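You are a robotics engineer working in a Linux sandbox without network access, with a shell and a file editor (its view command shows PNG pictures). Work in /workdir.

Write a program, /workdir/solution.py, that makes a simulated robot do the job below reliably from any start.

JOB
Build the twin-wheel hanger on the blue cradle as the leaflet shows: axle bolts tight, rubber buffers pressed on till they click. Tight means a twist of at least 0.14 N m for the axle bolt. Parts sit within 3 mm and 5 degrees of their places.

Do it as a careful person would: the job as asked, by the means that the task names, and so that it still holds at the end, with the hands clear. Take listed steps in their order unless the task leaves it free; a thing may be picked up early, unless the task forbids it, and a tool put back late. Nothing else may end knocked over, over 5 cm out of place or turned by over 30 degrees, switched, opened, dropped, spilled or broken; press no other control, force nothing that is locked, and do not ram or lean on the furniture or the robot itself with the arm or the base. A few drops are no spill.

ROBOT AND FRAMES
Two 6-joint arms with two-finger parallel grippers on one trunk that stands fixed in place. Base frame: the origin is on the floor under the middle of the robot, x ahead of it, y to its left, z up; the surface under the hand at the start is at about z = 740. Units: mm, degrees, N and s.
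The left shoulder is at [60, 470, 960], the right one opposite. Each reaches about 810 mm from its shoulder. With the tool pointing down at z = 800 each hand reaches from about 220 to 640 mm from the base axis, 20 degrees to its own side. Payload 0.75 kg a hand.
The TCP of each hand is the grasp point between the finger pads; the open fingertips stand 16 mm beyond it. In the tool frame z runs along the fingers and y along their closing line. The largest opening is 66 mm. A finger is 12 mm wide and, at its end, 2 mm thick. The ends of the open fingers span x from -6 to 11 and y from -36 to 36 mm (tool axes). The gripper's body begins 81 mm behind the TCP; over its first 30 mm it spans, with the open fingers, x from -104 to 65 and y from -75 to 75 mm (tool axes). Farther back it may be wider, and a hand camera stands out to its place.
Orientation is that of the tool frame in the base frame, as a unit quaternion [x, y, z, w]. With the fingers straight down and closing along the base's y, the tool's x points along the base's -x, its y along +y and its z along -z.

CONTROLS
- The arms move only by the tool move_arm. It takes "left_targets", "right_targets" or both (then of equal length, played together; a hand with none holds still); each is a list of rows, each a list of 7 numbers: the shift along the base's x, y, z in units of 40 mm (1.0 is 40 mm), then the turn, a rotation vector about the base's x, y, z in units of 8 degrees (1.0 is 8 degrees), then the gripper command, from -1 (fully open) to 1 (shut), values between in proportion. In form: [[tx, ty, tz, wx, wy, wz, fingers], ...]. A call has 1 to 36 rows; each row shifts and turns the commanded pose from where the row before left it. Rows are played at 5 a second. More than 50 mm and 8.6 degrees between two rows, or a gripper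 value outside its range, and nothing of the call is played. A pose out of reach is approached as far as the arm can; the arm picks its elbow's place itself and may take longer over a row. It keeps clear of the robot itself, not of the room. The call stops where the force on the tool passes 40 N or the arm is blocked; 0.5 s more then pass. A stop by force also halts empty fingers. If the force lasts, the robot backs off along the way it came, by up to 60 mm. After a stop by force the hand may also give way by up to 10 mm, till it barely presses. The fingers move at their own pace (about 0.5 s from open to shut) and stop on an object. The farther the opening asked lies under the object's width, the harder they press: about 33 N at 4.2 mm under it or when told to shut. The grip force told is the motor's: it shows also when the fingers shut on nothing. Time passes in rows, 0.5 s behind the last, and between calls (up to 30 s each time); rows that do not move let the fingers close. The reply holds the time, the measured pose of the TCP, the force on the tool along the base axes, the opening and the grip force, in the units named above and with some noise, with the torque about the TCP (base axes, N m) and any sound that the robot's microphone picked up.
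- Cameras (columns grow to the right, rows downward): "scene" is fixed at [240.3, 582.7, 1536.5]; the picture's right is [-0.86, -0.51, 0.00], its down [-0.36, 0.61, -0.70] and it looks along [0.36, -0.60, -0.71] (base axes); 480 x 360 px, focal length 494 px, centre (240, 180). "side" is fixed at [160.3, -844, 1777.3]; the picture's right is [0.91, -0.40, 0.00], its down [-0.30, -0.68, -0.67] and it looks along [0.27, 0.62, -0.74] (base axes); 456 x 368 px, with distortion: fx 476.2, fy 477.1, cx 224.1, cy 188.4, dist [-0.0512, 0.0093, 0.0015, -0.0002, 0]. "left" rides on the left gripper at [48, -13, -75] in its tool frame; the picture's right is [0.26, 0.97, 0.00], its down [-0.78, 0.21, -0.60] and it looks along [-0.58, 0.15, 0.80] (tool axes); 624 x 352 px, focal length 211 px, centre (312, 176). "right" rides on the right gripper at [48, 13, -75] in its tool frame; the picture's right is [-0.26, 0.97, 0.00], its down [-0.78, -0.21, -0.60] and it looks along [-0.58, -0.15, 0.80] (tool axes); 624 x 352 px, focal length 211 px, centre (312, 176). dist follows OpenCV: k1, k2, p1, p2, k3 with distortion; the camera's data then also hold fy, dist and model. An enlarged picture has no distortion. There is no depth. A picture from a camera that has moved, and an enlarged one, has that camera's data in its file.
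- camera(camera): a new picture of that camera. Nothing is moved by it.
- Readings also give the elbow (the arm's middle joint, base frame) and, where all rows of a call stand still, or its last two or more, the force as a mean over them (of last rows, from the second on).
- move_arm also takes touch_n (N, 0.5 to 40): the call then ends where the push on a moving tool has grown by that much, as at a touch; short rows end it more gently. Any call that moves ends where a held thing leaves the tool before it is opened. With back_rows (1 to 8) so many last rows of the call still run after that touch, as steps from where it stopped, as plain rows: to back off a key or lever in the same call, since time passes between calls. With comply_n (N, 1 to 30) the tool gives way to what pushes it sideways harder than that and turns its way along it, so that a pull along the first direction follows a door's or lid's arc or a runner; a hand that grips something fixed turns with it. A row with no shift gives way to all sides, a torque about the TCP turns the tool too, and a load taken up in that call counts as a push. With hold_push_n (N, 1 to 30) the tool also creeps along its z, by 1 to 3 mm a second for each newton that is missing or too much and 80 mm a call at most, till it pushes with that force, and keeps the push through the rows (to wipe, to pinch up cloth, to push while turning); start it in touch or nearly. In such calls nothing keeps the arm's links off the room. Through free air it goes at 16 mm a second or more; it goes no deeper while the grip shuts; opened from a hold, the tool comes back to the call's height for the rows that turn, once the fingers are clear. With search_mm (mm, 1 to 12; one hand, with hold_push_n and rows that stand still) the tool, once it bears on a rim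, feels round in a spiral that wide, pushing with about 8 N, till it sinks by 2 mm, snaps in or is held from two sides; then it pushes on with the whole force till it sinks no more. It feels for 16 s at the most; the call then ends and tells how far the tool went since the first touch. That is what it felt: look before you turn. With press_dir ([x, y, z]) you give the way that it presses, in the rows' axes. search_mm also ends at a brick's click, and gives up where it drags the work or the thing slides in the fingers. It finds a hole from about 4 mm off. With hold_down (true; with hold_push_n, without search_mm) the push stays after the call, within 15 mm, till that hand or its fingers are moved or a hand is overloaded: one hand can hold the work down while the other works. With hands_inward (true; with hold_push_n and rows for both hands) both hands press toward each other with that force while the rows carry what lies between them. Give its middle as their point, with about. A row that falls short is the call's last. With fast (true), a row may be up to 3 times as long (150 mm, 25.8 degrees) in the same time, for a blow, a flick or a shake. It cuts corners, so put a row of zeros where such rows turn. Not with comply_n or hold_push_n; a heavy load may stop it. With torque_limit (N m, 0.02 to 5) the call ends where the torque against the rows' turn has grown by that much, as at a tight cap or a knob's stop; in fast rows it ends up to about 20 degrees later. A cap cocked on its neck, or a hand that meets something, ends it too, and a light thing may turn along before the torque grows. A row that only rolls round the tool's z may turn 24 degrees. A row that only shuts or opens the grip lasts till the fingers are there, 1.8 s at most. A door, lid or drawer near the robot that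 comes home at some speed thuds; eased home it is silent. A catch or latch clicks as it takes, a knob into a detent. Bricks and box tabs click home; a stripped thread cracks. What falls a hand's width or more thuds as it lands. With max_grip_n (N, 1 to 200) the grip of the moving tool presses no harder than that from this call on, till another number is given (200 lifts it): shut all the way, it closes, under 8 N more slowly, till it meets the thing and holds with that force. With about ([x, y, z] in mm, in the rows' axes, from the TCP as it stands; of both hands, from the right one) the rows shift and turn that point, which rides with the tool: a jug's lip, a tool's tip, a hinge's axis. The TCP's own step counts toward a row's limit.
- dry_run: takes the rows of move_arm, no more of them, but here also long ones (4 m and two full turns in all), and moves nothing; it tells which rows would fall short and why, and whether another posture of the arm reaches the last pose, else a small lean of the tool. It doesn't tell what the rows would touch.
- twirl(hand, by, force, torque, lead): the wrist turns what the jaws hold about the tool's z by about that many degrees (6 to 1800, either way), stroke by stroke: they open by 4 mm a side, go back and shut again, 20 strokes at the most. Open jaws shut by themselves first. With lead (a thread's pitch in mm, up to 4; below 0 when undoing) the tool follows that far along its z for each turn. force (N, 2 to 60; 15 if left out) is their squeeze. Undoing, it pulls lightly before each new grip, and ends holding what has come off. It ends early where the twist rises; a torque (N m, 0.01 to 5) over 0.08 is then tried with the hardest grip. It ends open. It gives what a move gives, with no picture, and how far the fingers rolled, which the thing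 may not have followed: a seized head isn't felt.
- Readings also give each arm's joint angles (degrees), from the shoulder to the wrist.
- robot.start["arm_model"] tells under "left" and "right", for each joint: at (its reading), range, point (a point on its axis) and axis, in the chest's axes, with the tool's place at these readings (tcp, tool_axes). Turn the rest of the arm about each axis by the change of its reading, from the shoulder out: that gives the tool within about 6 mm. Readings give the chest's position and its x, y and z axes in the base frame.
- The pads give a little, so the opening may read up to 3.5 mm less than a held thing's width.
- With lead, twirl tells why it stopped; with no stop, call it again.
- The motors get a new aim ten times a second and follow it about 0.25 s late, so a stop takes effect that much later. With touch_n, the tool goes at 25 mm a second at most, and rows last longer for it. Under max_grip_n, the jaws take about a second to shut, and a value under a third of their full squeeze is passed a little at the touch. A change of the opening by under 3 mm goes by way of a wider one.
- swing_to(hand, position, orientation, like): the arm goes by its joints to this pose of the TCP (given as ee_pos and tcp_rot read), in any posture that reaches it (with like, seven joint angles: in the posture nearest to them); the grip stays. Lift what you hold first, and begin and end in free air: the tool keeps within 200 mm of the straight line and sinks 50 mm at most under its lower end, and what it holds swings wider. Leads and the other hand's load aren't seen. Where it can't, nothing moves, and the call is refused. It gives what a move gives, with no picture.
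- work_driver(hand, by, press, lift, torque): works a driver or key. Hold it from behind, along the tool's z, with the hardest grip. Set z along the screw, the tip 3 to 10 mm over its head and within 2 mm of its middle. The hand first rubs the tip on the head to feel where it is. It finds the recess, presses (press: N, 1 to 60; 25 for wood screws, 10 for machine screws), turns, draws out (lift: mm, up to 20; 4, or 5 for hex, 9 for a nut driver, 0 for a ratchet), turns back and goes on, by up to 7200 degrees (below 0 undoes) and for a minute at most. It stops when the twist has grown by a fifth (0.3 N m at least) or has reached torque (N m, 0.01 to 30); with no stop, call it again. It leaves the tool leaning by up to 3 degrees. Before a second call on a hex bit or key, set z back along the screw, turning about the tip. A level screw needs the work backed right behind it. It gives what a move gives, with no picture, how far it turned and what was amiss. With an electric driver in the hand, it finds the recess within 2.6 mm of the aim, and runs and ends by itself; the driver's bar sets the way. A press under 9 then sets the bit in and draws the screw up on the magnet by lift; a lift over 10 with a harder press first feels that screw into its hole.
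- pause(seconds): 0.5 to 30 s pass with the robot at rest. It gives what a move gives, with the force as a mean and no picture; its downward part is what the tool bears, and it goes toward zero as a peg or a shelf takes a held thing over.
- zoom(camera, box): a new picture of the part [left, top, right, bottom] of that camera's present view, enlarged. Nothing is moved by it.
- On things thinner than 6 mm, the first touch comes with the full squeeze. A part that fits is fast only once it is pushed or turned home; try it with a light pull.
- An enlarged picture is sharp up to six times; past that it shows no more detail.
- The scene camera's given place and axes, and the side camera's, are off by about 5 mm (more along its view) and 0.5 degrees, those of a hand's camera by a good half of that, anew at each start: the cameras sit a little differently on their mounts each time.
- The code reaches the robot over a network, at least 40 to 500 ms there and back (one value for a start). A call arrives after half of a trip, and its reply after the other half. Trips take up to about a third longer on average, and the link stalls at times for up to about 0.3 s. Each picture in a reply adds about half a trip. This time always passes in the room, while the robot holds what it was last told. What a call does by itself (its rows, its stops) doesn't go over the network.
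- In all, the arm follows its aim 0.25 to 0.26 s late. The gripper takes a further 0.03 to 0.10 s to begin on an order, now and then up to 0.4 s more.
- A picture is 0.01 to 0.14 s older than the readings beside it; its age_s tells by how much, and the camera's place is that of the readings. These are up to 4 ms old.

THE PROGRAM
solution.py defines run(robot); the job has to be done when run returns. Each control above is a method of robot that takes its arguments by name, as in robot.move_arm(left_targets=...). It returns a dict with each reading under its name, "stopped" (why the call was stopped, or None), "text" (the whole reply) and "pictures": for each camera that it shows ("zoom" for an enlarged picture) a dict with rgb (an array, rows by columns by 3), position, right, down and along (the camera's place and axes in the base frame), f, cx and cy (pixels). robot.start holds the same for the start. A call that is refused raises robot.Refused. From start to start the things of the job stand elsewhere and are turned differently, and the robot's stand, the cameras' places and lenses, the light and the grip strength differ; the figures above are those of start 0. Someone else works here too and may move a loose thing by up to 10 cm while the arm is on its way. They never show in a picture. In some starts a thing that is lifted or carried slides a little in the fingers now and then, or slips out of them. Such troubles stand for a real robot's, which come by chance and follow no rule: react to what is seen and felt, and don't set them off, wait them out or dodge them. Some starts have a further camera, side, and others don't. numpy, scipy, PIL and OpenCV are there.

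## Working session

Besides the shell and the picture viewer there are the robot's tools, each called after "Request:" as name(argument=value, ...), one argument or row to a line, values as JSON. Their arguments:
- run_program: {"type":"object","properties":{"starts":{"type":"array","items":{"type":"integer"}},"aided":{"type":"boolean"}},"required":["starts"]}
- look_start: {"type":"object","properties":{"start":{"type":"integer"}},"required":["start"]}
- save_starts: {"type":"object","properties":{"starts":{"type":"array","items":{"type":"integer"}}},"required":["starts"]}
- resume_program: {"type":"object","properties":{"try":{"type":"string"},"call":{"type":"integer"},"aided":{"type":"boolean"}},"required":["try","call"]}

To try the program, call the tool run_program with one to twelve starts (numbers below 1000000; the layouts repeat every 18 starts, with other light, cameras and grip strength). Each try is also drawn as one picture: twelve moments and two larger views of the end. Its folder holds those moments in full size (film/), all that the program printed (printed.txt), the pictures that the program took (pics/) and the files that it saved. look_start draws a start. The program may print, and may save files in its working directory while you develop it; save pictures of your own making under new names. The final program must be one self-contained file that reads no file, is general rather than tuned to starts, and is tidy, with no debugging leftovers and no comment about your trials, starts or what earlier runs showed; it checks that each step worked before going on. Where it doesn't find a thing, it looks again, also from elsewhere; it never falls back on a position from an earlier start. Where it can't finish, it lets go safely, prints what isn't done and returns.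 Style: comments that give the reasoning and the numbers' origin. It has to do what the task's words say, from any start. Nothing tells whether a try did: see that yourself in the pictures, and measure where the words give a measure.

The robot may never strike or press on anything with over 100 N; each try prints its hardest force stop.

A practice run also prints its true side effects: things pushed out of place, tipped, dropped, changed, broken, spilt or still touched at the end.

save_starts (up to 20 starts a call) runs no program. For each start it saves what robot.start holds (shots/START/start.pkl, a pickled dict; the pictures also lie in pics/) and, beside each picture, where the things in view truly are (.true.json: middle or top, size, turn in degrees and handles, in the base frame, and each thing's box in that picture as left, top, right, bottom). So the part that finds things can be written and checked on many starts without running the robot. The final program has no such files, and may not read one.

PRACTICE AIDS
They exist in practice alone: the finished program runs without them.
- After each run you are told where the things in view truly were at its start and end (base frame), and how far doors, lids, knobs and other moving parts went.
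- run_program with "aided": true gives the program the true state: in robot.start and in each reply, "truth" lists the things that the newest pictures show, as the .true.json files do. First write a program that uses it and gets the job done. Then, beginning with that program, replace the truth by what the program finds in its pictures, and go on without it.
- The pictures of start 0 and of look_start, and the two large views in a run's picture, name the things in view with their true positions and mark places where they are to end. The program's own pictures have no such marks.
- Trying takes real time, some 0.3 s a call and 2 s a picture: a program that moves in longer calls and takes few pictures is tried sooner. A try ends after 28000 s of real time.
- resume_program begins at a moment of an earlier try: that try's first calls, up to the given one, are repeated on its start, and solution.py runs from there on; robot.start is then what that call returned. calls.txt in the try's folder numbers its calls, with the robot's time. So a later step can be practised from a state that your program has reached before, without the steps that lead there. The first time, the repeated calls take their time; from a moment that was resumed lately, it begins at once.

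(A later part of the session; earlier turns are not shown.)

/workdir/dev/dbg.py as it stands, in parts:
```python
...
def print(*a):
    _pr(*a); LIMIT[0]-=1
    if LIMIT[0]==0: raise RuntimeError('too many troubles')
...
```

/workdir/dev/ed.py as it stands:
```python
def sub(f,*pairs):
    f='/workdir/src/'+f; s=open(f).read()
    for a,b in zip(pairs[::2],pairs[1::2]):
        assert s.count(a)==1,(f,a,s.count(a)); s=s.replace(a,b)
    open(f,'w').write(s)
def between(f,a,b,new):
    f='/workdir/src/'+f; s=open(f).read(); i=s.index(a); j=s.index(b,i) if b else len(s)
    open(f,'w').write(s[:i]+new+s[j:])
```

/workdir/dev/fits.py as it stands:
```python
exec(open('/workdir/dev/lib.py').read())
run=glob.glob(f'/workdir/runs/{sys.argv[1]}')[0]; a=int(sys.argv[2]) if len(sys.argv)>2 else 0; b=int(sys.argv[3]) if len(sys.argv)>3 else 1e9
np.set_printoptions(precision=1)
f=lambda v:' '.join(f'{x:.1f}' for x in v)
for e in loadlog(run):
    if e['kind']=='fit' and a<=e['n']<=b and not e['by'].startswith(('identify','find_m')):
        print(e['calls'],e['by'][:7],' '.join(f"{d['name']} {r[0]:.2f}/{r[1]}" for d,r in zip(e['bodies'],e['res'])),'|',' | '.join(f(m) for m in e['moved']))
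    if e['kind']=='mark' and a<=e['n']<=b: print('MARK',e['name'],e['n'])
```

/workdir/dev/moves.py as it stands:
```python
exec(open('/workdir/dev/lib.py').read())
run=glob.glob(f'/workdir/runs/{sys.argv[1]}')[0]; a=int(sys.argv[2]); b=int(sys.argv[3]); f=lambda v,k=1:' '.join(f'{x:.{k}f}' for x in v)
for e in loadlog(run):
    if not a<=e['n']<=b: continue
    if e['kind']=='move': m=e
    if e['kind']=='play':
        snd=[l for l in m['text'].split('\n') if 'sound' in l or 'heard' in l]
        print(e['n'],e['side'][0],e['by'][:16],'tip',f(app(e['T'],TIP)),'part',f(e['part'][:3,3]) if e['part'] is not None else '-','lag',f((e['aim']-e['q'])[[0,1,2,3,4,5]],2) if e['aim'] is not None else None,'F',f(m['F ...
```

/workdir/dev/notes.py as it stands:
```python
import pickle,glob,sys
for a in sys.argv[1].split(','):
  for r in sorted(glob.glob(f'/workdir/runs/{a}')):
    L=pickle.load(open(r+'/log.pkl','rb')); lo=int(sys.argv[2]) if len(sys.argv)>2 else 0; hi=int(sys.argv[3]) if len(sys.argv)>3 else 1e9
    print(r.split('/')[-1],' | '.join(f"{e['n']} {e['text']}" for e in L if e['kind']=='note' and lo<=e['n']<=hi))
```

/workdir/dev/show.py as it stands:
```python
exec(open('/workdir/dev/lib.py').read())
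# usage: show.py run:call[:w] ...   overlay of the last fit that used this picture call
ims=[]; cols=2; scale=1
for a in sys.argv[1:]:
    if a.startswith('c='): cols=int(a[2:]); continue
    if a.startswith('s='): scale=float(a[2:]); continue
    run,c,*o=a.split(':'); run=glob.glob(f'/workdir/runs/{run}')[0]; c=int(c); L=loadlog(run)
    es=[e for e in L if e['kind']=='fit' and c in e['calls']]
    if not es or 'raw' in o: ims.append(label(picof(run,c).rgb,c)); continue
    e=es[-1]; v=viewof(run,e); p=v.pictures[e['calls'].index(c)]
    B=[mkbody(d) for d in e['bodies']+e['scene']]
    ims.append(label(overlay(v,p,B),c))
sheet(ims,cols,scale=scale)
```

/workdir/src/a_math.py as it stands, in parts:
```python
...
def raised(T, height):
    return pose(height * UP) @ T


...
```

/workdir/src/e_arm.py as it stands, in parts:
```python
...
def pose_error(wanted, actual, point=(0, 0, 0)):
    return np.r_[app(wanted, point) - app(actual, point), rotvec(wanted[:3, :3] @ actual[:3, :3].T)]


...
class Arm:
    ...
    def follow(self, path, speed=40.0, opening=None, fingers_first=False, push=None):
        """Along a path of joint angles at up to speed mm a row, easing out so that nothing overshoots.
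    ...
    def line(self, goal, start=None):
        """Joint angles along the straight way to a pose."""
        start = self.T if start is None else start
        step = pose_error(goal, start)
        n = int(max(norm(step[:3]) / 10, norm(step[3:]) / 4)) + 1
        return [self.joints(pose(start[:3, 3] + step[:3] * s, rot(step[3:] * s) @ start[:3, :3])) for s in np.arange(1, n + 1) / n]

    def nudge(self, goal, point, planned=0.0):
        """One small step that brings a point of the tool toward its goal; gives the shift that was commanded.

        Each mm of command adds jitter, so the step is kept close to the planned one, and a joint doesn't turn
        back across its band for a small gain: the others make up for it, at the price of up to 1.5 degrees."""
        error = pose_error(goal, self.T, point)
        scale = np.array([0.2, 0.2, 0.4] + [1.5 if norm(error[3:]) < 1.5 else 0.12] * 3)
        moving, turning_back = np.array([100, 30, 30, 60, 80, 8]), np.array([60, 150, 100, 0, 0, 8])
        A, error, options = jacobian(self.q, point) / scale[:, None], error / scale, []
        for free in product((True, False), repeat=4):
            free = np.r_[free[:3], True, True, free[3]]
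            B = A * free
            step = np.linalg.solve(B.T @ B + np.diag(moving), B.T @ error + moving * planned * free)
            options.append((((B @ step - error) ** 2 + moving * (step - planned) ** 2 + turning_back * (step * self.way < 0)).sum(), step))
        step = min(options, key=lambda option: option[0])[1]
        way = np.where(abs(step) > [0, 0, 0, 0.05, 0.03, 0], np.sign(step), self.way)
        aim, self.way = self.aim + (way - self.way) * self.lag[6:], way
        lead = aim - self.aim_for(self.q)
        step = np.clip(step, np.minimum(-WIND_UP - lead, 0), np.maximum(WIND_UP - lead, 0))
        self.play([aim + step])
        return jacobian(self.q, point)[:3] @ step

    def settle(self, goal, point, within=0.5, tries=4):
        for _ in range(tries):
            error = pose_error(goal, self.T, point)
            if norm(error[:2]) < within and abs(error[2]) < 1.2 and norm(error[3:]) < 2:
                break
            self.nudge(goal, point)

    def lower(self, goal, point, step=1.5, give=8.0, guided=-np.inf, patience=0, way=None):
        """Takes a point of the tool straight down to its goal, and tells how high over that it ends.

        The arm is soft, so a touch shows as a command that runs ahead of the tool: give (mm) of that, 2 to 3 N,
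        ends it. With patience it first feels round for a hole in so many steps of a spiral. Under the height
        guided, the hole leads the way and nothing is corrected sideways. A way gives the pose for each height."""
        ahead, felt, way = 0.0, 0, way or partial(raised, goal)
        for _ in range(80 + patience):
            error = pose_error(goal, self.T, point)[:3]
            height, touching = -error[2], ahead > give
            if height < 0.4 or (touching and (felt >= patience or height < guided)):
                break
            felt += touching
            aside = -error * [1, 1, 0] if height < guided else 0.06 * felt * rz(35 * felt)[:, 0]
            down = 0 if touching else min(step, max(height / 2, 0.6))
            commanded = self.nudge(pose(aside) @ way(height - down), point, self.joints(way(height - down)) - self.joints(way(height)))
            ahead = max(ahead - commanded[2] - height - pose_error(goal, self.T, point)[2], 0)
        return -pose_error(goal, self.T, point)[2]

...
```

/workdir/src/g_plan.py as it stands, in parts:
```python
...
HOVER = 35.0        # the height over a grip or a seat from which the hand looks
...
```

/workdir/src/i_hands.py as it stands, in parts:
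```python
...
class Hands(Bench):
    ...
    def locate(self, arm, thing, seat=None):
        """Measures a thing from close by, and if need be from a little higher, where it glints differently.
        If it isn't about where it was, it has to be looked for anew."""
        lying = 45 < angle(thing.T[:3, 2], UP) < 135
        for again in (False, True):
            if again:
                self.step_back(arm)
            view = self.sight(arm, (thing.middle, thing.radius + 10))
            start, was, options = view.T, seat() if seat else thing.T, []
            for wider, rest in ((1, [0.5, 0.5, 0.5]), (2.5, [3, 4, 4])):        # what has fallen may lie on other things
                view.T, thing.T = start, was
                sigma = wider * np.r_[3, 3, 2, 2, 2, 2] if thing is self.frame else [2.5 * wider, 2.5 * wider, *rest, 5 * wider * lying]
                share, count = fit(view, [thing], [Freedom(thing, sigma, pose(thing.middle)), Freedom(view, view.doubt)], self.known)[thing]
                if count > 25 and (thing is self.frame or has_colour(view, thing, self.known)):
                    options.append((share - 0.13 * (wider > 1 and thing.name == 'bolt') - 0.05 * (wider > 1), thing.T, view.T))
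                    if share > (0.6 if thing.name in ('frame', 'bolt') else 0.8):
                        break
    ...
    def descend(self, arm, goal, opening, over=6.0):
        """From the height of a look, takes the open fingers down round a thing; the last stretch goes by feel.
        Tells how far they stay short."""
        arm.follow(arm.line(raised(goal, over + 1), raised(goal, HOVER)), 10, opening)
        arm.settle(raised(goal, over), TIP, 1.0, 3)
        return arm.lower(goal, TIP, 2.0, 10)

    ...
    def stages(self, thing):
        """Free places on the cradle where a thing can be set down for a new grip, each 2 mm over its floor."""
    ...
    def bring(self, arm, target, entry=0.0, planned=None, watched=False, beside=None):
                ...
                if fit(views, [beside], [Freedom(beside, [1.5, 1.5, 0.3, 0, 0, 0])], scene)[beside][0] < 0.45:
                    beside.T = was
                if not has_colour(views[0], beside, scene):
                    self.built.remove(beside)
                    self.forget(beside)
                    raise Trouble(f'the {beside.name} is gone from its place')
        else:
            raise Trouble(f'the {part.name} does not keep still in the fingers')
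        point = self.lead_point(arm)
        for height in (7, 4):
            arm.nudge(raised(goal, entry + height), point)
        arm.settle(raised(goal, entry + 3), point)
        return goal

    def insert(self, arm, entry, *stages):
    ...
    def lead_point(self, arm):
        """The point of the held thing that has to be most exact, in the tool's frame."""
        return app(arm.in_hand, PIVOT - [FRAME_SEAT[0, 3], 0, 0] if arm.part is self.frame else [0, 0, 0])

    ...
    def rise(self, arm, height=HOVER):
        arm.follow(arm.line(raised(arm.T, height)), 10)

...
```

```bash
cd /workdir && python3 dev/show.py '034*227:523' '034*227:524' '034*227:523:raw' '034*227:524:raw' c=2; python3 - <<'E'
exec(open('/workdir/dev/lib.py').read())
run=glob.glob('/workdir/runs/034*227')[0]
import os; print(os.listdir(run)); 
E
cat src/h_bench.py
```

```text
['film', 'calls.txt', 'solution.py', 'printed.txt', 'pics', 'log.pkl', 'film.png']


# ----------------------------------------------------------------------------------------------
# The bench: what is known to lie where, going about over it, and searching it
# ----------------------------------------------------------------------------------------------

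# Poses from which the hands' cameras together show the whole bench: for each arm three rows (y), and in
# each row three places (x, lean). The middle one of the first row shows the cradle.
LOOKOUT_ROWS, LOOKOUT_PLACES = dict(left=(260, 110, 400), right=(-170, -330, -20)), ((420, 5), (330, -5), (500, 15))
CARRY_HEIGHT = BENCH + 72       # clears a bolt that stands in the hanger, the tallest thing at 63 mm
FOUND = 0.6                     # the share of a thing's outline that has to lie on edges


def spread_round(tilt):
    """Yaws that spread axes of this tilt about 30 degrees apart."""
    return np.linspace(0, 360, max(round(12 * np.sin(tilt * RAD) ** 0.7), 1), endpoint=False)


class Bench:
    def __init__(self, robot):
        self.arms = [Arm(robot, side) for side in SIDES]
        self.cradle, self.frame, self.rest, self.board = make_cradle(), make_frame(), make_rest(), make_board()
        self.loose, self.built = [], []      # the parts that were found, and what is already on the cradle
        self.failed = []                     # the tool poses of grips that went wrong
        self.mistaken = []                   # the places where a closer look did not find what was expected
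        self.lost_at, self.wood = None, 0

    @property
    def known(self):
        return [b for b in dict.fromkeys([self.cradle, self.frame, self.rest, self.board, *self.built, *self.loose]) if b.T is not None]

    def seat(self, name, side):
        return self.frame.T @ pose([0, side * (STUD_Y if name == 'buffer' else AXLE_Y), SEATS[name]])

    def seated(self, name, side):
        return next((part for part in self.built if part.name == name and (part.p - self.frame.p)[1] * side > 0), None)

    def room(self, thing=None, at=None):
        """The room for handling a thing. To a pose under a fork, a wheel comes sideways."""
        behind = [app(thing.T, thing.corners)[:, 0].max() + 12] if thing else []
        room = Room(self.known, max([(self.cradle.p[0] if self.cradle.T is not None else 550) + 95, *behind]), self.failed)
        if at is not None and thing.name == 'wheel' and any(norm((at - self.seat('wheel', side))[:3, 3]) < 5 for side in SIDES.values()):
            room.sweep = np.outer(np.linspace(0, -SLIDE, 7), self.frame.T[:3, 0])
        return room

    # ---- going about ----

    def park_pose(self, arm):
        return pose([320, 470 * SIDES[arm.side], 1000], tool_axes(0, 0))

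    def park(self, arm):
        if norm(arm.T[:3, 3] - self.park_pose(arm)[:3, 3]) > 40:
            self.travel(arm, self.park_pose(arm))

    def use(self, arm):
        for other in self.arms:
            if other is not arm:
                self.park(other)

    def travel(self, arm, goal, opening=None):
        """Straight up, across by the joints and straight down. Where the way across would dip, or swing toward
        the leaflet or the robot's trunk, it is taken higher, or nearer to the shoulder or farther from it."""
        points = np.vstack([*hand_points(FULLY_OPEN), *([app(arm.in_hand, arm.part.corners)] if arm.part else [])])
        reach = max(app(T, points)[:, 0].max() - (app(T, points)[:, 2].min() - BENCH) / 2 for T in (arm.T, goal))
        room, ways = Room([], max(self.room().leaflet, reach)), []
        for higher, nearer in product((0, 40, 90), (0, 25, 50, -20)):
            up, over = (raised(T, max(CARRY_HEIGHT + higher - app(T, points)[:, 2].min(), 0)) for T in (arm.T, goal))
            a, b = (np.clip(arm.joints(T), LOWEST, HIGHEST) for T in (up, over))
            fold = nearer * np.array([0, -0.8, 1, 0, 0, 0])
            across = [a + (b - a) * s + fold * np.sin(np.pi * s) for s in np.linspace(0, 1, 21)]
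            X = np.vstack([app(arm.local @ arm.model(q), points) for q in across])
            ways.append((min(X[:, 2].min() - CARRY_HEIGHT + 8, room.gap(X), trunk_gap(arm, X) - 15), up, across, over))
            if ways[-1][0] > 0:
                break
        _, up, across, over = max(ways, key=lambda way: way[0])
        arm.follow(np.clip([*arm.line(up), *across, *arm.line(goal, over)], LOWEST - 3, HIGHEST + 1), 30 if arm.part else 45, opening)

    # ---- looking about ----

    def orient(self, arm, view):
        """Corrects the arm's idea of where it is by the cradle in this view; tells if that could be done."""
        start = view.T = arm.model(view.q) @ arm.mount
        freedom = Freedom(view, arm.camera_doubt(view.q))
        share, count = fit(view, [self.cradle], [freedom], self.known)[self.cradle]
        if share < FOUND or count < 40:
            view.T, freedom.doubt = start, arm.camera_doubt(view.q)
        arm.believe(view, freedom.doubt)
        return view.T is not start

    def lookouts(self, arms, near=None):
        """Takes the arms to one lookout after another, the nearest to a place first, and gives their views."""
        places = [(arm, x, LOOKOUT_ROWS[arm.side][row], lean) for row in range(3) for arm in arms for x, lean in LOOKOUT_PLACES]
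        if near is not None:
            places.sort(key=lambda place: np.hypot(place[1] + 70 + 4 * place[3] - near[0], (place[2] - near[1]) / 2))
        for arm, x, y, lean in places:
            self.use(arm)
            self.travel(arm, pose([x, y, 1000], tool_axes(-15 * SIDES[arm.side], lean)), FULLY_OPEN)
            yield arm, arm.look()

    def begin(self):
        """Parks the arms, and has each find its camera's mount, the bench's grey and the cradle."""
        for arm in self.arms:
            arm.swing(arm.joints(self.park_pose(arm)))
        for arm in self.arms:
            for _, view in self.lookouts([arm]):
                if arm.grey is None:
                    arm.find_mount(view)
                    t, seen = bench_map(view, BENCH)
                    arm.grey = view.grey = np.median(t[seen], axis=0)
                if self.cradle.T is None:
                    best = matches(view, self.cradle, BENCH + CRADLE_TOP, [0], [])[:1]
                    self.cradle.T = pose([*best[0][1][:2], BENCH]) if best else None
                if self.cradle.T is not None and self.orient(arm, view):
                    self.scan(arm, view)
                    break
                if arm is self.arms[0]:
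                    self.cradle.T = None
            else:
                raise Trouble('the cradle is not to be found')

    def missing(self):
        names = [thing.name for thing in (self.frame, self.board) if thing.T is None]
        return names + [name for name in PART_NAMES if sum(part.name == name for part in self.loose + self.built) < 2]

    def search(self, name):
        """Looks round till all things of this name are found, first where the last one was lost."""
        if name in self.missing():
            for arm, view in self.lookouts(self.arms if name == 'frame' else self.arms[::-1], self.lost_at):
                self.orient(arm, view)
                self.scan(arm, view)
                if name not in self.missing():
                    break
            else:
                self.mistaken = []
                return
        self.lost_at = None

    def forget(self, thing):
        """A thing is gone from its place. If it stood on the board, that may have been moved with all on it."""
        on_board = lambda part: self.board.T is not None and self.board.gap(part.p[None]) < 3
        gone = [thing, self.board, *filter(on_board, self.loose)] if on_board(thing) else [thing]
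        self.loose, self.lost_at = [part for part in self.loose if part not in gone], thing.middle
        for other in gone:
            other.T = None

    def guesses(self, arm, view, name):
        """Places in a view where a thing may be, each with a yaw; those near where it was lost come first."""
        if name == 'frame':
            found = matches(view, self.frame, BENCH + 18, range(0, 360, 10), [])[:1]
        elif name == 'board':
            found = matches(view, self.board, BENCH + 20, range(-90, 90, 10), self.known)[:1]
        elif name == 'bolt':
            found = specks(view, self.known)[:8]
        else:
            alike = [part for part in self.built[1:] + self.loose if part.name == name or name in ('wheel', 'washer')]
            found = matches(view, Part(name), BENCH + 16, [0], alike)[:4]
        colourless = self.lost_at is not None and name in ('washer', 'bolt')
        if self.lost_at is not None:
            found = apart(found + (strays(view, self.known) if colourless else []), 12)
            found = sorted(found, key=lambda guess: norm(guess[1] - self.lost_at))[:8]
        yield from ((place, yaw) for score, place, yaw in found if score > 0.48 or name == 'bolt' or self.lost_at is not None)
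        if colourless:      # what leans on the things round about shows by its outline alone
            places = [np.array([*self.lost_at[:2] + shift, BENCH + 16]) for shift in product(range(-120, 121, 60), repeat=2)]
            places = [place for place in places if self.beside_things(place, 40) and view.shows(place) and norm(place - view.p) < 450]
            if places:
                found = match_outline(arm.enlarged(view, np.mean(places, axis=0), 140), Part(name), places, 32, self.known)
                yield from ((place, 0) for _, place in apart([(score, app(T, Part(name).centre)) for score, T in found], 20)[:4])

    def scan(self, arm, view, names=('frame', 'board', *PART_NAMES)):
        """Tries the guesses that a view gives for all that is missing."""
        for name in names:
            if name not in self.missing() or (name in ON_BOARD and self.board.T is None):
                continue
            for place, yaw in self.guesses(arm, view, name):
                if name == 'frame':
                    self.identify_frame(arm.enlarged(view, place, 125), place, yaw)
                elif name == 'board':
                    self.identify_board(arm.enlarged(view, place, 125), place, yaw)
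                else:
                    self.identify_part(arm.enlarged(view, place, 45), place, name)
                if name not in self.missing():
                    break

    def identify_frame(self, view, place, yaw):
        """The frame need not lie level."""
        self.rest.T, guess = None, self.frame_at_rest(pose(place, rz(yaw)))
        self.frame.T = raised(guess, max(BENCH + 9 - guess[2, 3], 0))
        share, count = fit(view, [self.frame], [Freedom(self.frame, [6, 6, 5, 4, 4, 4])], self.known)[self.frame]
        if share < FOUND or count < 200:
            self.frame.T = None
            return
        self.wood = 0
        self.measure_rest(view)

    def measure_rest(self, view):
        """Little of the wooden rest shows, so the views are added up. In doubt it is taken to be under the frame."""
        z = BENCH + REST_TOP
        under_frame = bench_map(view, z)[1] & ~open_map(view, z, [self.frame])[1]
        self.wood = 0.7 * self.wood + votes(view, self.rest, z, [b for b in self.known if b is not self.rest]) + 0.05 * under_frame
        distance = norm(GRID[..., :2] - self.frame.middle[:2], axis=-1)
        templates = {yaw: np.maximum(footprint(self.rest, yaw), 0) for yaw in range(0, 360, 4)}
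        for _, place, yaw in best_places(np.float32(self.wood * ramp(distance, 260, 80)), templates, z, 0.02)[:1]:
            self.rest.T = pose([*place[:2], BENCH], rz(yaw))
            fit(view, [self.rest], [Freedom(self.rest, [3, 3, 0, 0, 0, 2.5])], self.known)

    def identify_board(self, view, place, yaw):
        """The board is the same both ways round; the parts on it tell its ends apart."""
        options = []
        for turn in (yaw, yaw + 180):
            board = make_board()
            board.T, parts = pose([*place[:2], BENCH], rz(turn)), [Part(name) for name in ON_BOARD for _ in BOARD_ROWS]
            for part, y in zip(parts, BOARD_ROWS * 3):
                part.T = board.T @ pose([ON_BOARD[part.name][0], y, ON_BOARD[part.name][1]])
            fit(view, [board, *parts], [Freedom([board, *parts], [5, 5, 1, 0, 0, 4])], self.known)
            found = fit(view, [board, *parts], [Freedom(part, [1, 1, 0, 0, 0, 0]) for part in parts], self.known, coarse=False)
            if found[board][0] > FOUND and min(count for _, count in found.values()) > 8:
                options.append((sum(share for share, _ in found.values()), board.T, [part for part in parts if found[part][0] > 0.5]))
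        if options:
            _, self.board.T, parts = max(options, key=lambda option: option[0])
            self.loose += [part for part in parts if all(norm(part.p - other.p) > 10 for other in self.loose)]

    def floor(self, places, without=None):
        """The height of what lies under each place."""
        X = np.reshape(places, (-1, 3))
        eye = X.mean(0) + 1e5 * UP
        rays = unit(X - eye)
        depth = cast([b for b in self.known if not b.held and b is not without], eye, rays)[0]
        return np.maximum(eye[2] + depth * rays[:, 2], BENCH).reshape(np.shape(places)[:-1])

    def frame_at_rest(self, T):
        """How the frame comes to lie at a place: with its centre of weight as low as what is under it allows."""
        T, points = level(T, BENCH), self.frame.underside
        heights = self.floor(app(T, points), self.frame) - BENCH
        z, *slope = linprog([1, *FRAME_WEIGHT_AT], -np.c_[np.ones(len(points)), points[:, :2]], -heights, bounds=(None, None)).x
        return raised(T, z) @ pose(R=turn_onto(UP, [-slope[0], -slope[1], 1]))

    def beside_things(self, place, distance):
        return min(thing.gap(np.array([[*place[:2], BENCH + 10]])) for thing in self.known if not isinstance(thing, Part) or thing.name == 'wheel') < distance

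    def touching(self, view, part, T):
        """The pose that looks the same from this view, but in which the part has come down on what is under it."""
        sight = app(T, part.centre) - view.p
        shifts = np.outer(BENCH + np.arange(70, 0, -1) - app(T, part.centre)[2], sight / sight[2])
        X = app(T, np.vstack([circle(z * UP, radius, 6)[0] for z, radius in part.rims])) + shifts[:, None]
        under = (X[..., 2] < self.floor(X, part)).mean(1) > 0.06
        return pose(shifts[under.argmax() if under.any() else -1]) @ T

    def likely_poses(self, view, place, part):
        """Poses that put a part where this view shows a place, each with a bonus and how unsure its height and tilt are.

        It may have fallen into its seat. It may rest at one of the first two places on the line of sight that have
        a floor under them. If it fell from a hand, it may lean any way; but without a colour to tell it from the
        drawings on the leaflet, only where there is something to lean on."""
        def seen_at(floor, T):
            z = floor + app(T, part.centre)[2]
            return pose([*(view.p + (place - view.p) * (z - view.p[2]) / (place[2] - view.p[2]))[:2], floor]) @ T

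        if self.built and part.name != 'bolt':
            for seat in (self.seat(part.name, side) for side in SIDES.values() if not self.seated(part.name, side)):
                if norm(seen_at(seat[2, 3], part.resting(0, 0))[:3, 3] - seat[:3, 3]) < 15:
                    yield 0.05, 0.5, seat
        heights, others = BENCH + np.arange(60, -1, -1), [b for b in self.known if b is not part]
        line = np.array([seen_at(z + min(8 - part.height / 2, 0), np.eye(4))[:3, 3] for z in heights])
        floors = heights[np.flatnonzero(np.diff(self.floor(line, part) > heights - 0.5, prepend=False))[:3:2]]
        for floor in floors:
            if part.name != 'bolt':
                yield from ((0, 0.5, seen_at(floor, part.resting(tilt, yaw))) for tilt in part.rests for yaw in spread_round(tilt))
            elif floor == BENCH:      # here it has to match by its shading as well
                for likeness, T in match_bolt(view, app(seen_at(floor, part.resting(80, 0)), part.centre), others):
                    yield likeness - 0.25, 0, T
        if part.fallen:
            found = match_outline(view, part, [app(seen_at(floors[0], part.resting(45, 0)), part.centre)], 18, others)
            for score, _, T in apart([(score, np.r_[app(T, part.centre), 18 * T[:3, 2]], T) for score, T in found], 8)[:4]:
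                T = self.touching(view, part, T)
                if part.name in ('bush', 'buffer') or self.beside_things(app(T, part.centre), part.radius) or part.at_rest(T):
                    yield (score - 0.4 if part.name == 'bolt' else -0.08), 8, T

    def best_pose(self, view, place, part):
        """The likely pose that fits best, with its score. A place where a closer look found nothing counts for less."""
        best = 0, None
        for bonus, unsure, part.T in list(self.likely_poses(view, place, part)):
            if best[0] < 0.93 + bonus:
                aside, spin = (3.5, 12) if unsure else (1.2, 6)
                freedom = Freedom(part, [aside, aside, 1 + unsure / 3, unsure, unsure, spin], pose(part.middle))
                share, count = fit(view, [part], [freedom], self.known)[part]
                score = share + bonus - 0.1 * sum(norm(part.middle - other) < 12 for other in self.mistaken)
                if not unsure:      # its shading has placed it already, and the outline has to agree
                    score -= 0.02 * max(freedom.steps @ freedom.steps - 3, 0)
                if score > best[0] and count > (60 if part.name == 'bolt' else 30) and has_colour(view, part, self.known):
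                    best = score, part.T
        return best

    def identify_part(self, view, place, name):
        part = Part(name)
        part.fallen = self.lost_at is not None
        score, part.T = self.best_pose(view, place, part)
        note('identify', name, place, round(score, 2), *([part.middle, round(angle(part.T[:3, 2], UP))] if score else []))
        others = [other for other in self.loose + self.built[1:] if (other.name == 'wheel') == (name == 'wheel')]
        if score > 0.7 and all(norm(part.middle - other.middle) > 12 for other in others):
            self.loose.append(part)
```

View /workdir/dev/m.png

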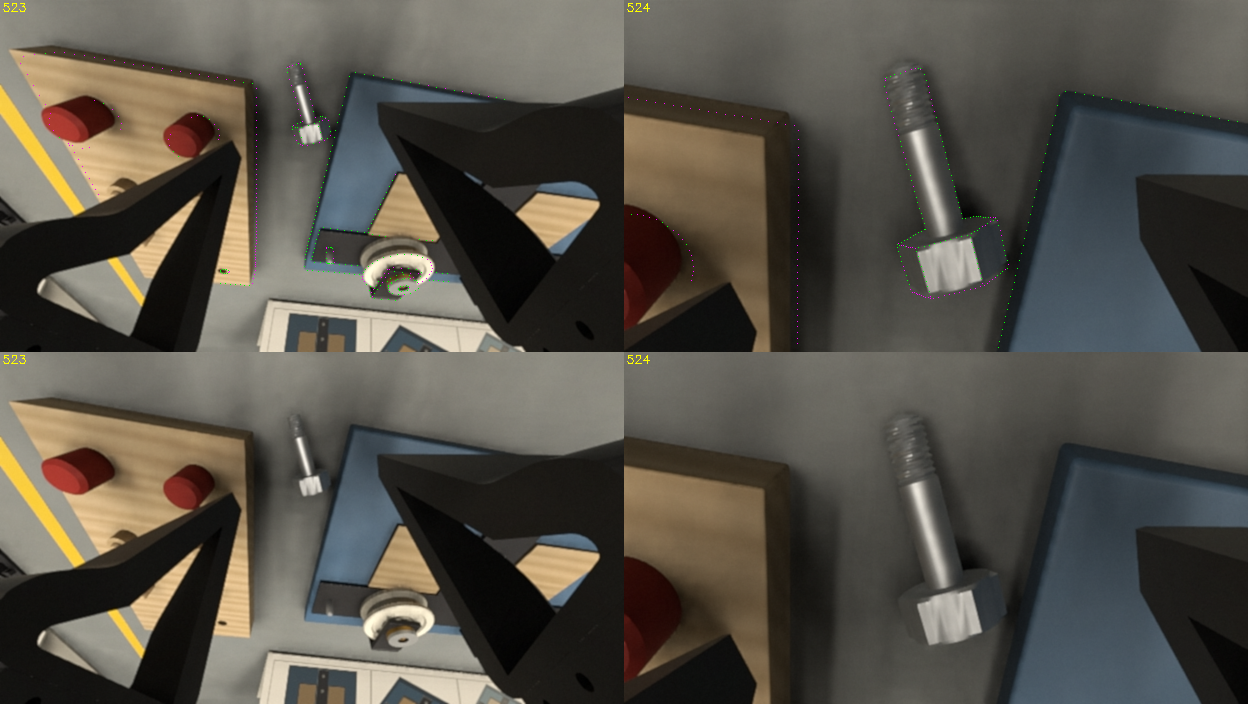

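```bash
cd /workdir && cp -r src /tmp/src_bak_0935 && python3 - <<'E'
exec(open('/workdir/dev/ed.py').read())
sub('e_arm.py',"def nudge(self, goal, point, planned=0.0):","def nudge(self, goal, point, planned=np.zeros(6)):",
"""        moving, turning_back = np.array([100, 30, 30, 60, 80, 8]), np.array([60, 150, 100, 0, 0, 8])
""","""        moving = np.array([100, 30, 30, 60, 80, 8])
        turning_back = np.array([60, 150, 100, 0, 0, 8]) * (planned * self.way >= -abs(planned[:3]).max() / 4)      # unless it is planned to
""",
"""            ahead = max(ahead - commanded[2] - height - pose_error(goal, self.T, point)[2], 0)
""","""            sunk = height + pose_error(goal, self.T, point)[2]
            ahead = max(ahead + max(-commanded[2], down / 3) - sunk, 0)      # a wound-up arm takes no more steps, but is stuck too
""")
sub('i_hands.py',"raised(goal, HOVER)), 10, opening)","raised(goal, HOVER)), 10, opening, fingers_first=True)",
"""        point = self.lead_point(arm)
        for height in (7, 4):
            arm.nudge(raised(goal, entry + height), point)
        arm.settle(raised(goal, entry + 3), point)
        return goal
""","""        self.take_aim(arm, raised(goal, entry))
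        return goal

    def take_aim(self, arm, goal):
        \"\"\"Comes down in steps to 3 mm over a pose, so that no joint has to cross its band on the last stretch.\"\"\"
        point = self.lead_point(arm)
        for height in (7, 4):
            arm.nudge(raised(goal, height), point)
        arm.settle(raised(goal, 3), point)
""",
"""        for again in (False, True):
            if again:
                self.rise(arm, 6)
                arm.settle(raised(stages[0][0], entry + 3), point)
""","""        for again in range(3):
            if again:
                top = raised(arm.T, 16)
                arm.follow([*arm.line(top), *arm.line(raised(stages[0][0], entry + 10), top)], 8)
                self.take_aim(arm, raised(stages[0][0], entry))
""")
E
python3 dev/notes.py '034*221' 520 600 | tr '|' '\n'; python3 dev/notes.py '034*225' 500 900 | tr '|' '\n'
```

```text
034_start221 531 washer off [0.9 0.2 0.2] 
 536 identify bolt [ 464. -543.  748.] 0.48 [ 467.7 -541.3  747.3] 80 
 537 identify bolt [ 437. -390.  748.] 0.42 [ 427.5 -397.2  748.4] 80 
 538 identify bolt [ 536. -414.  748.] 0.38 [ 558.8 -412.9  747.9] 80 
 539 identify bolt [ 530. -330.  748.] 0.54 [ 541.8 -339.5  748.1] 80 
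 540 identify bolt [ 446. -330.  748.] 0.35 [ 439.1 -338.6  747.4] 80 
 543 identify bolt [ 314. -171.  748.] 1.01 [ 307.5 -176.2  747.6] 80 
 544 identify bolt [ 440. -330.  748.] 0.3 [ 437.  -322.8  747.8] 80 
 545 identify bolt [614.  -6. 748.] 0.94 [605.   -4.9 747.6] 80 
 545 bolt r (90, 'pinch') 18.0 stage 
 555 short -0.1 
 556 !! put in the left bolt: the bolt is held so that it does not reach its place 
 560 !! put in the left bolt: the bolt is held so that it does not reach its place 
 578 bolt l (-50, 'top') 5.6  
 589 short 0.1
034_start225 515 washer off [3.7 0.3 0.5] 
 515 !! lay on the right washer: the washer is not in line with its bush 
 536 washer off [-0.6  0.1  0.4] 
 536 bolt r (90, 'pinch') 16.0 stage 
 545 short -2.5 
 546 !! put in the left bolt: the bolt is held so that it does not reach its place 
 719 peck bolt 23.5 [-0.2 -0.4] 0.0 
 820 peck bolt 23.3 [ 1.  -1.3] 0.0 
 820 !! put in the left bolt: the bolt does not go into its hole 
 859 washer off [-0.1 -0.3  0.3] 
 859 bolt r (75, 'shank') 9.6 stage 
 869 short 0.2 
 870 !! put in the left bolt: the grip on the bolt failed 
 875 bolt r (-85, 'shank') 10.2 stage 
 888 short -0.1
```

```bash
cd /workdir && python3 dev/moves.py '034*221' 545 580; python3 dev/moves.py '034*225' 536 575;  python3 dev/moves.py '034*225' 859 872; python3 dev/show.py '034*221:548' '034*221:549' '034*225:539' '034*225:540' '034*225:862' '034*225:863' c=2; python3 dev/fits.py '034*221' 545 580
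```

```text
546 r follow<travel tip 604.7 -21.4 787.5 part - lag -0.31 -0.70 -0.87 0.19 -0.06 -0.18 F -2 -1 2 Mz 0.0 w 65.9 
549 r follow<descend tip 611.1 -18.4 769.5 part - lag -0.11 -0.77 -0.35 0.23 -0.22 -0.64 F -1 -2 3 Mz -0.04 w 41.7 
550 r nudge<settle tip 607.2 -20.0 760.6 part - lag -0.07 -0.59 -0.56 0.26 0.08 0.07 F -1 0 1 Mz 0.06 w 29.6 
551 r nudge<settle tip 604.2 -21.2 755.5 part - lag -0.02 -0.86 -0.60 -0.34 -0.30 -0.07 F -3 -4 0 Mz 0.02 w 26.5 
552 r nudge<settle tip 606.6 -21.4 756.8 part - lag -0.03 -0.89 -1.00 0.10 -0.06 -0.15 F -2 -2 1 Mz 0.0 w 29.6 
553 r nudge<lower tip 605.9 -19.9 756.8 part - lag -0.09 -0.71 -1.12 0.38 -0.08 -0.52 F -3 -1 1 Mz -0.01 w 26.1 
554 r nudge<lower tip 605.9 -19.9 755.5 part - lag -0.08 -0.76 -0.97 0.22 -0.27 -0.42 F -4 -3 0 Mz 0.03 w 26.1 
555 r nudge<lower tip 606.3 -19.4 754.0 part - lag -0.04 -1.00 -0.66 -0.09 -0.27 -0.07 F -3 -3 2 Mz -0.03 w 26.1 
556 r set_fingers<pick tip 607.9 -19.0 755.1 part - lag -0.03 -0.99 -0.65 0.35 0.15 -0.33 F -0 1 0 Mz 0.0 w 9.0 
558 l set_fingers<let_ tip 317.4 470.6 984.8 part - lag -0.20 -0.15 -0.73 0.03 0.09 -0.14 F 0 0 -1 Mz 0.02 w 44.1 
560 r follow<rise tip 605.9 -21.4 785.9 part 587.6 9.7 781.1 lag 0.14 -2.10 -1.01 0.24 0.48 -0.42 F 4 4 -2 Mz -0.04 w 9.0 
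562 l set_fingers<let_ tip 317.6 470.6 984.8 part - lag 0.06 -0.34 -0.32 0.15 -0.12 -0.27 F 0 -0 0 Mz 0.04 w 56.2 
564 r follow<rise tip 603.6 -22.7 815.2 part 585.1 8.2 810.3 lag 0.12 -2.51 -0.98 -0.19 -0.56 0.16 F 0 -0 -2 Mz 0.01 w 9.0 
565 r follow<rise tip 603.2 -22.0 838.4 part 584.6 8.8 833.6 lag 0.10 -2.53 -1.30 -0.04 0.21 -0.17 F -0 0 -2 Mz 0.01 w 9.0 
566 r follow<travel tip 428.4 14.0 784.0 part 431.2 -20.8 774.0 lag 0.24 -0.69 0.10 -0.07 -0.16 -0.14 F 0 0 1 Mz -0.02 w 9.0 
567 r nudge<lower tip 428.0 13.2 782.0 part 430.8 -21.6 772.1 lag 0.24 -0.75 0.30 -0.47 -0.35 -0.05 F 0 -0 1 Mz -0.04 w 9.0 
568 r nudge<lower tip 429.3 10.8 778.6 part 432.4 -24.0 769.0 lag 0.23 -0.67 -0.16 0.01 0.04 -0.11 F 0 1 0 Mz -0.03 w 9.0 
569 r nudge<lower tip 429.2 11.2 776.5 part 432.3 -23.7 766.9 lag 0.31 -0.65 -0.25 -0.02 0.03 -0.10 F -1 0 1 Mz -0.05 w 9.0 
570 r nudge<lower tip 428.8 11.0 773.5 part 431.9 -23.9 763.9 lag 0.35 -0.77 -0.21 -0.01 -0.18 -0.13 F 0 -1 -1 Mz -0.01 w 9.0 
571 r nudge<lower tip 429.3 12.7 771.7 part 432.6 -22.1 761.9 lag 0.34 -0.79 -0.21 -0.01 0.06 0.03 F 0 0 1 Mz -0.03 w 9.0 
572 r nudge<lower tip 429.1 12.6 771.0 part 432.4 -22.2 761.2 lag 0.31 -0.58 -0.39 0.05 0.27 -0.12 F 0 0 2 Mz 0.01 w 9.0 
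573 r nudge<lower tip 429.5 13.0 771.0 part 432.8 -21.8 761.1 lag 0.31 -0.42 -0.30 0.04 0.27 0.00 F 1 0 3 Mz -0.04 w 9.0 
574 r nudge<lower tip 429.5 13.0 770.9 part 432.8 -21.8 761.1 lag 0.25 -0.36 -0.03 0.25 0.06 -0.12 F 0 1 3 Mz 0.01 w 9.0 
575 r nudge<lower tip 429.7 13.2 770.7 part 433.1 -21.6 760.9 lag 0.22 -0.29 0.20 0.36 -0.01 -0.16 F -0 -1 9 Mz 0.01 w 9.0 
576 r nudge<lower tip 429.9 13.4 770.7 part 433.2 -21.4 760.8 lag 0.25 -0.18 0.38 0.28 -0.01 -0.01 F -0 -0 7 Mz -0.01 w 9.0 
577 r set_fingers<let_ tip 429.2 13.5 769.4 part - lag 0.14 -0.22 0.17 0.46 0.30 -0.23 F 1 1 8 Mz -0.02 w 21.1 
578 r follow<rise tip 428.3 13.2 803.8 part - lag 0.28 -2.26 -0.77 -0.02 -0.17 -0.13 F 1 0 -1 Mz -0.02 w 21.1 
580 r follow<travel tip 317.8 -470.3 985.4 part - lag -0.29 -0.85 -0.03 0.11 0.11 0.22 F 2 0 1 Mz 0.02 w 21.1 
538 r follow<travel tip 578.4 -13.2 790.8 part - lag 0.40 -0.00 -1.53 -0.04 0.67 0.08 F -1 -1 1 Mz 0.02 w 66.0 
541 r follow<descend tip 578.7 -9.4 764.1 part - lag 0.24 -0.40 -1.07 0.17 0.10 -0.39 F -1 -2 1 Mz 0.05 w 27.5 
542 r nudge<settle tip 577.8 -11.0 759.7 part - lag 0.26 -0.38 -1.15 0.01 0.51 -0.28 F -2 -2 1 Mz 0.04 w 27.5 
543 r nudge<lower tip 577.6 -12.0 757.3 part - lag 0.23 -0.38 -1.22 0.24 0.52 -0.27 F -1 -2 2 Mz 0.04 w 29.9 
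544 r nudge<lower tip 577.8 -11.7 757.0 part - lag 0.23 -0.25 -1.25 0.28 0.36 -0.17 F -1 -0 1 Mz 0.04 w 29.9 
545 r nudge<lower tip 575.7 -13.1 751.3 part - lag 0.17 -0.56 -1.12 0.03 -0.22 -0.24 F -4 -2 1 Mz -0.03 w 29.6 
546 r set_fingers<pick tip 576.5 -12.0 752.0 part - lag 0.19 -0.55 -1.20 0.10 0.35 -0.34 F -2 -1 1 Mz -0.01 w 8.8 
548 l set_fingers<let_ tip 316.2 469.3 985.5 part - lag 0.27 -0.47 -0.24 0.10 -0.09 0.10 F -1 1 -0 Mz 0.08 w 66.0 
550 r follow<rise tip 575.8 -13.3 782.6 part 594.9 -44.1 781.1 lag 0.04 -2.44 -0.38 0.27 0.16 -0.36 F 4 3 -3 Mz -0.02 w 8.8 
551 r follow<rise tip 575.8 -13.7 805.1 part 595.1 -44.4 803.8 lag 0.07 -2.63 -0.98 -0.01 -0.09 0.17 F -0 0 -2 Mz 0.05 w 8.8 
552 r follow<travel tip 482.6 60.0 861.9 part 486.7 60.3 825.9 lag 0.21 -0.75 -0.78 -0.81 0.27 0.86 F -1 -3 2 Mz 0.02 w 8.8 
555 r follow<bring tip 481.1 58.7 835.3 part 484.7 60.3 798.8 lag -0.38 -0.62 -1.14 -0.52 0.23 0.23 F -2 -3 2 Mz 0.01 w 8.8 
556 l follow<travel tip 317.2 223.2 847.3 part - lag -0.29 0.15 -0.18 -0.15 -0.24 0.13 F 0 0 2 Mz -0.04 w 66.0 
561 r nudge<bring tip 483.2 60.3 836.4 part 487.1 61.9 799.8 lag -0.29 -0.53 -0.83 0.24 0.19 -0.02 F -2 -1 2 Mz 0.03 w 8.8 
562 r nudge<bring tip 483.0 60.3 836.6 part 487.0 62.0 800.0 lag -0.36 0.02 -0.74 0.17 0.07 -0.05 F -5 -6 10 Mz 0.03 w 8.8 
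563 r nudge<settle tip 483.2 60.7 837.1 part 487.4 62.4 800.5 lag -0.37 0.54 -0.52 0.45 -0.16 0.09 F -8 -8 17 Mz 0.19 w 8.8 
564 r nudge<settle tip 484.3 60.1 837.3 part 488.6 61.8 800.7 lag -0.42 0.95 -0.08 -0.03 -0.36 0.67 F -10 -11 21 Mz 0.4 w 8.8 
565 r nudge<settle tip 484.2 60.5 837.4 part 488.6 62.1 800.8 lag -0.46 1.09 0.04 -0.09 -0.66 1.00 F -8 -10 24 Mz 0.39 w 8.8 
566 r nudge<settle tip 484.2 60.6 837.3 part 488.5 62.2 800.7 lag -0.42 1.23 -0.04 0.01 -0.56 1.00 F -8 -10 23 Mz 0.44 w 8.8 
567 r nudge<lower tip 483.4 61.1 838.4 part 488.0 62.8 801.9 lag -0.47 1.14 0.99 -0.10 -0.62 1.04 F -4 -4 19 Mz 0.14 w 8.8 
568 r nudge<lower tip 483.3 61.1 838.5 part 488.0 62.9 802.0 lag -0.46 1.08 1.01 -0.08 -0.43 0.92 F -3 -2 20 Mz 0.1 w 8.8 
569 r nudge<lower tip 482.9 60.8 839.3 part 487.8 62.6 802.8 lag -0.44 1.10 0.84 0.12 -0.40 0.71 F -3 -2 18 Mz -0.04 w 8.8 
570 r nudge<lower tip 482.2 60.4 840.1 part 487.3 62.4 803.7 lag -0.49 1.10 0.87 0.13 -0.51 0.52 F -2 2 17 Mz 0.0 w 8.8 
571 r nudge<lower tip 481.9 60.1 840.5 part 487.0 62.2 804.1 lag -0.51 1.13 0.91 0.15 -0.38 0.35 F 1 4 15 Mz -0.22 w 8.8 
572 r nudge<lower tip 481.5 60.6 840.9 part 486.9 62.7 804.5 lag -0.50 0.99 1.08 0.54 -0.42 0.23 F -2 1 17 Mz -0.25 w 8.8 
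573 r nudge<lower tip 481.7 60.1 841.2 part 487.1 62.4 804.8 lag -0.51 0.98 1.09 1.04 -0.77 0.11 F 2 5 16 Mz -0.09 w 8.8 
574 r nudge<lower tip 481.9 59.7 841.2 part 487.3 62.1 804.8 lag -0.51 0.97 1.09 1.13 -0.97 0.04 F 3 7 15 Mz -0.3 w 8.8 
575 r nudge<lower tip 481.8 59.1 841.0 part 487.0 61.5 804.6 lag -0.52 1.09 0.89 1.11 -1.11 -0.14 F 4 6 16 Mz -0.31 w 8.8 
861 l follow<travel tip 317.7 469.9 986.4 part - lag 0.31 -0.71 -0.32 -0.08 0.16 -0.45 F 2 -1 0 Mz -0.03 w 33.7 
862 r follow<travel tip 375.1 -56.6 788.7 part - lag 0.22 -0.41 -0.95 0.00 0.44 0.53 F 0 -1 1 Mz 0.03 w 65.6 
865 r follow<descend tip 379.8 -57.6 769.6 part - lag -0.20 -0.60 0.13 0.11 -0.14 0.32 F 0 0 1 Mz 0.06 w 21.8 
866 r nudge<settle tip 377.1 -59.2 766.5 part - lag -0.17 -0.37 -0.40 0.09 0.47 0.34 F -0 -0 1 Mz 0.02 w 21.8 
867 r nudge<lower tip 376.2 -60.6 763.3 part - lag -0.17 -0.62 -0.24 0.25 -0.31 0.22 F -1 -1 0 Mz 0.08 w 21.8 
868 r nudge<lower tip 376.8 -57.5 762.4 part - lag -0.19 -0.59 -0.30 0.05 -0.01 0.13 F -2 -1 1 Mz 0.02 w 21.8 
869 r nudge<lower tip 376.6 -58.1 761.0 part - lag -0.25 -0.69 -0.23 0.04 -0.08 0.12 F -2 -0 0 Mz 0.0 w 21.8 
870 r set_fingers<pick tip 376.9 -58.1 761.0 part - lag -0.11 -0.71 -0.21 -0.24 -0.06 0.27 F -2 -1 4 Mz -0.03 w 12.6 
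872 l set_fingers<let_ tip 316.4 470.3 985.6 part - lag -0.21 0.01 -0.93 0.16 0.03 -0.07 F -2 0 -1 Mz -0.02 w 45.6 
[542, 545] best_po bolt 0.74/107 | -0.7 2.1 0.1 -0.0 -0.0 8.0
[542, 545] best_po bolt 0.67/36 | -1.5 0.4 -0.9 0.0 0.0 0.1
[547, 548] sight cradle 0.94/102 frame 0.80/200 | -0.9 -0.2 0.3 -0.3 0.3 -0.0 | -0.3 0.4 -0.0 0.0 0.0 0.3
[547, 548] locate bolt 0.72/214 | -1.4 0.3 0.2 -0.2 0.2 0.0 | 0.1 -0.0 -0.1 0.0 0.0 0.0Traceback (most recent call last):
  File "/workdir/dev/show.py", line 9, in <module>
    if not es or 'raw' in o: ims.append(label(picof(run,c).rgb,c)); continue
                                              ~~~~~^^^^^^^
  File "<string>", line 27, in picof
  File "<string>", line 33, in picfile
KeyError: 549
```

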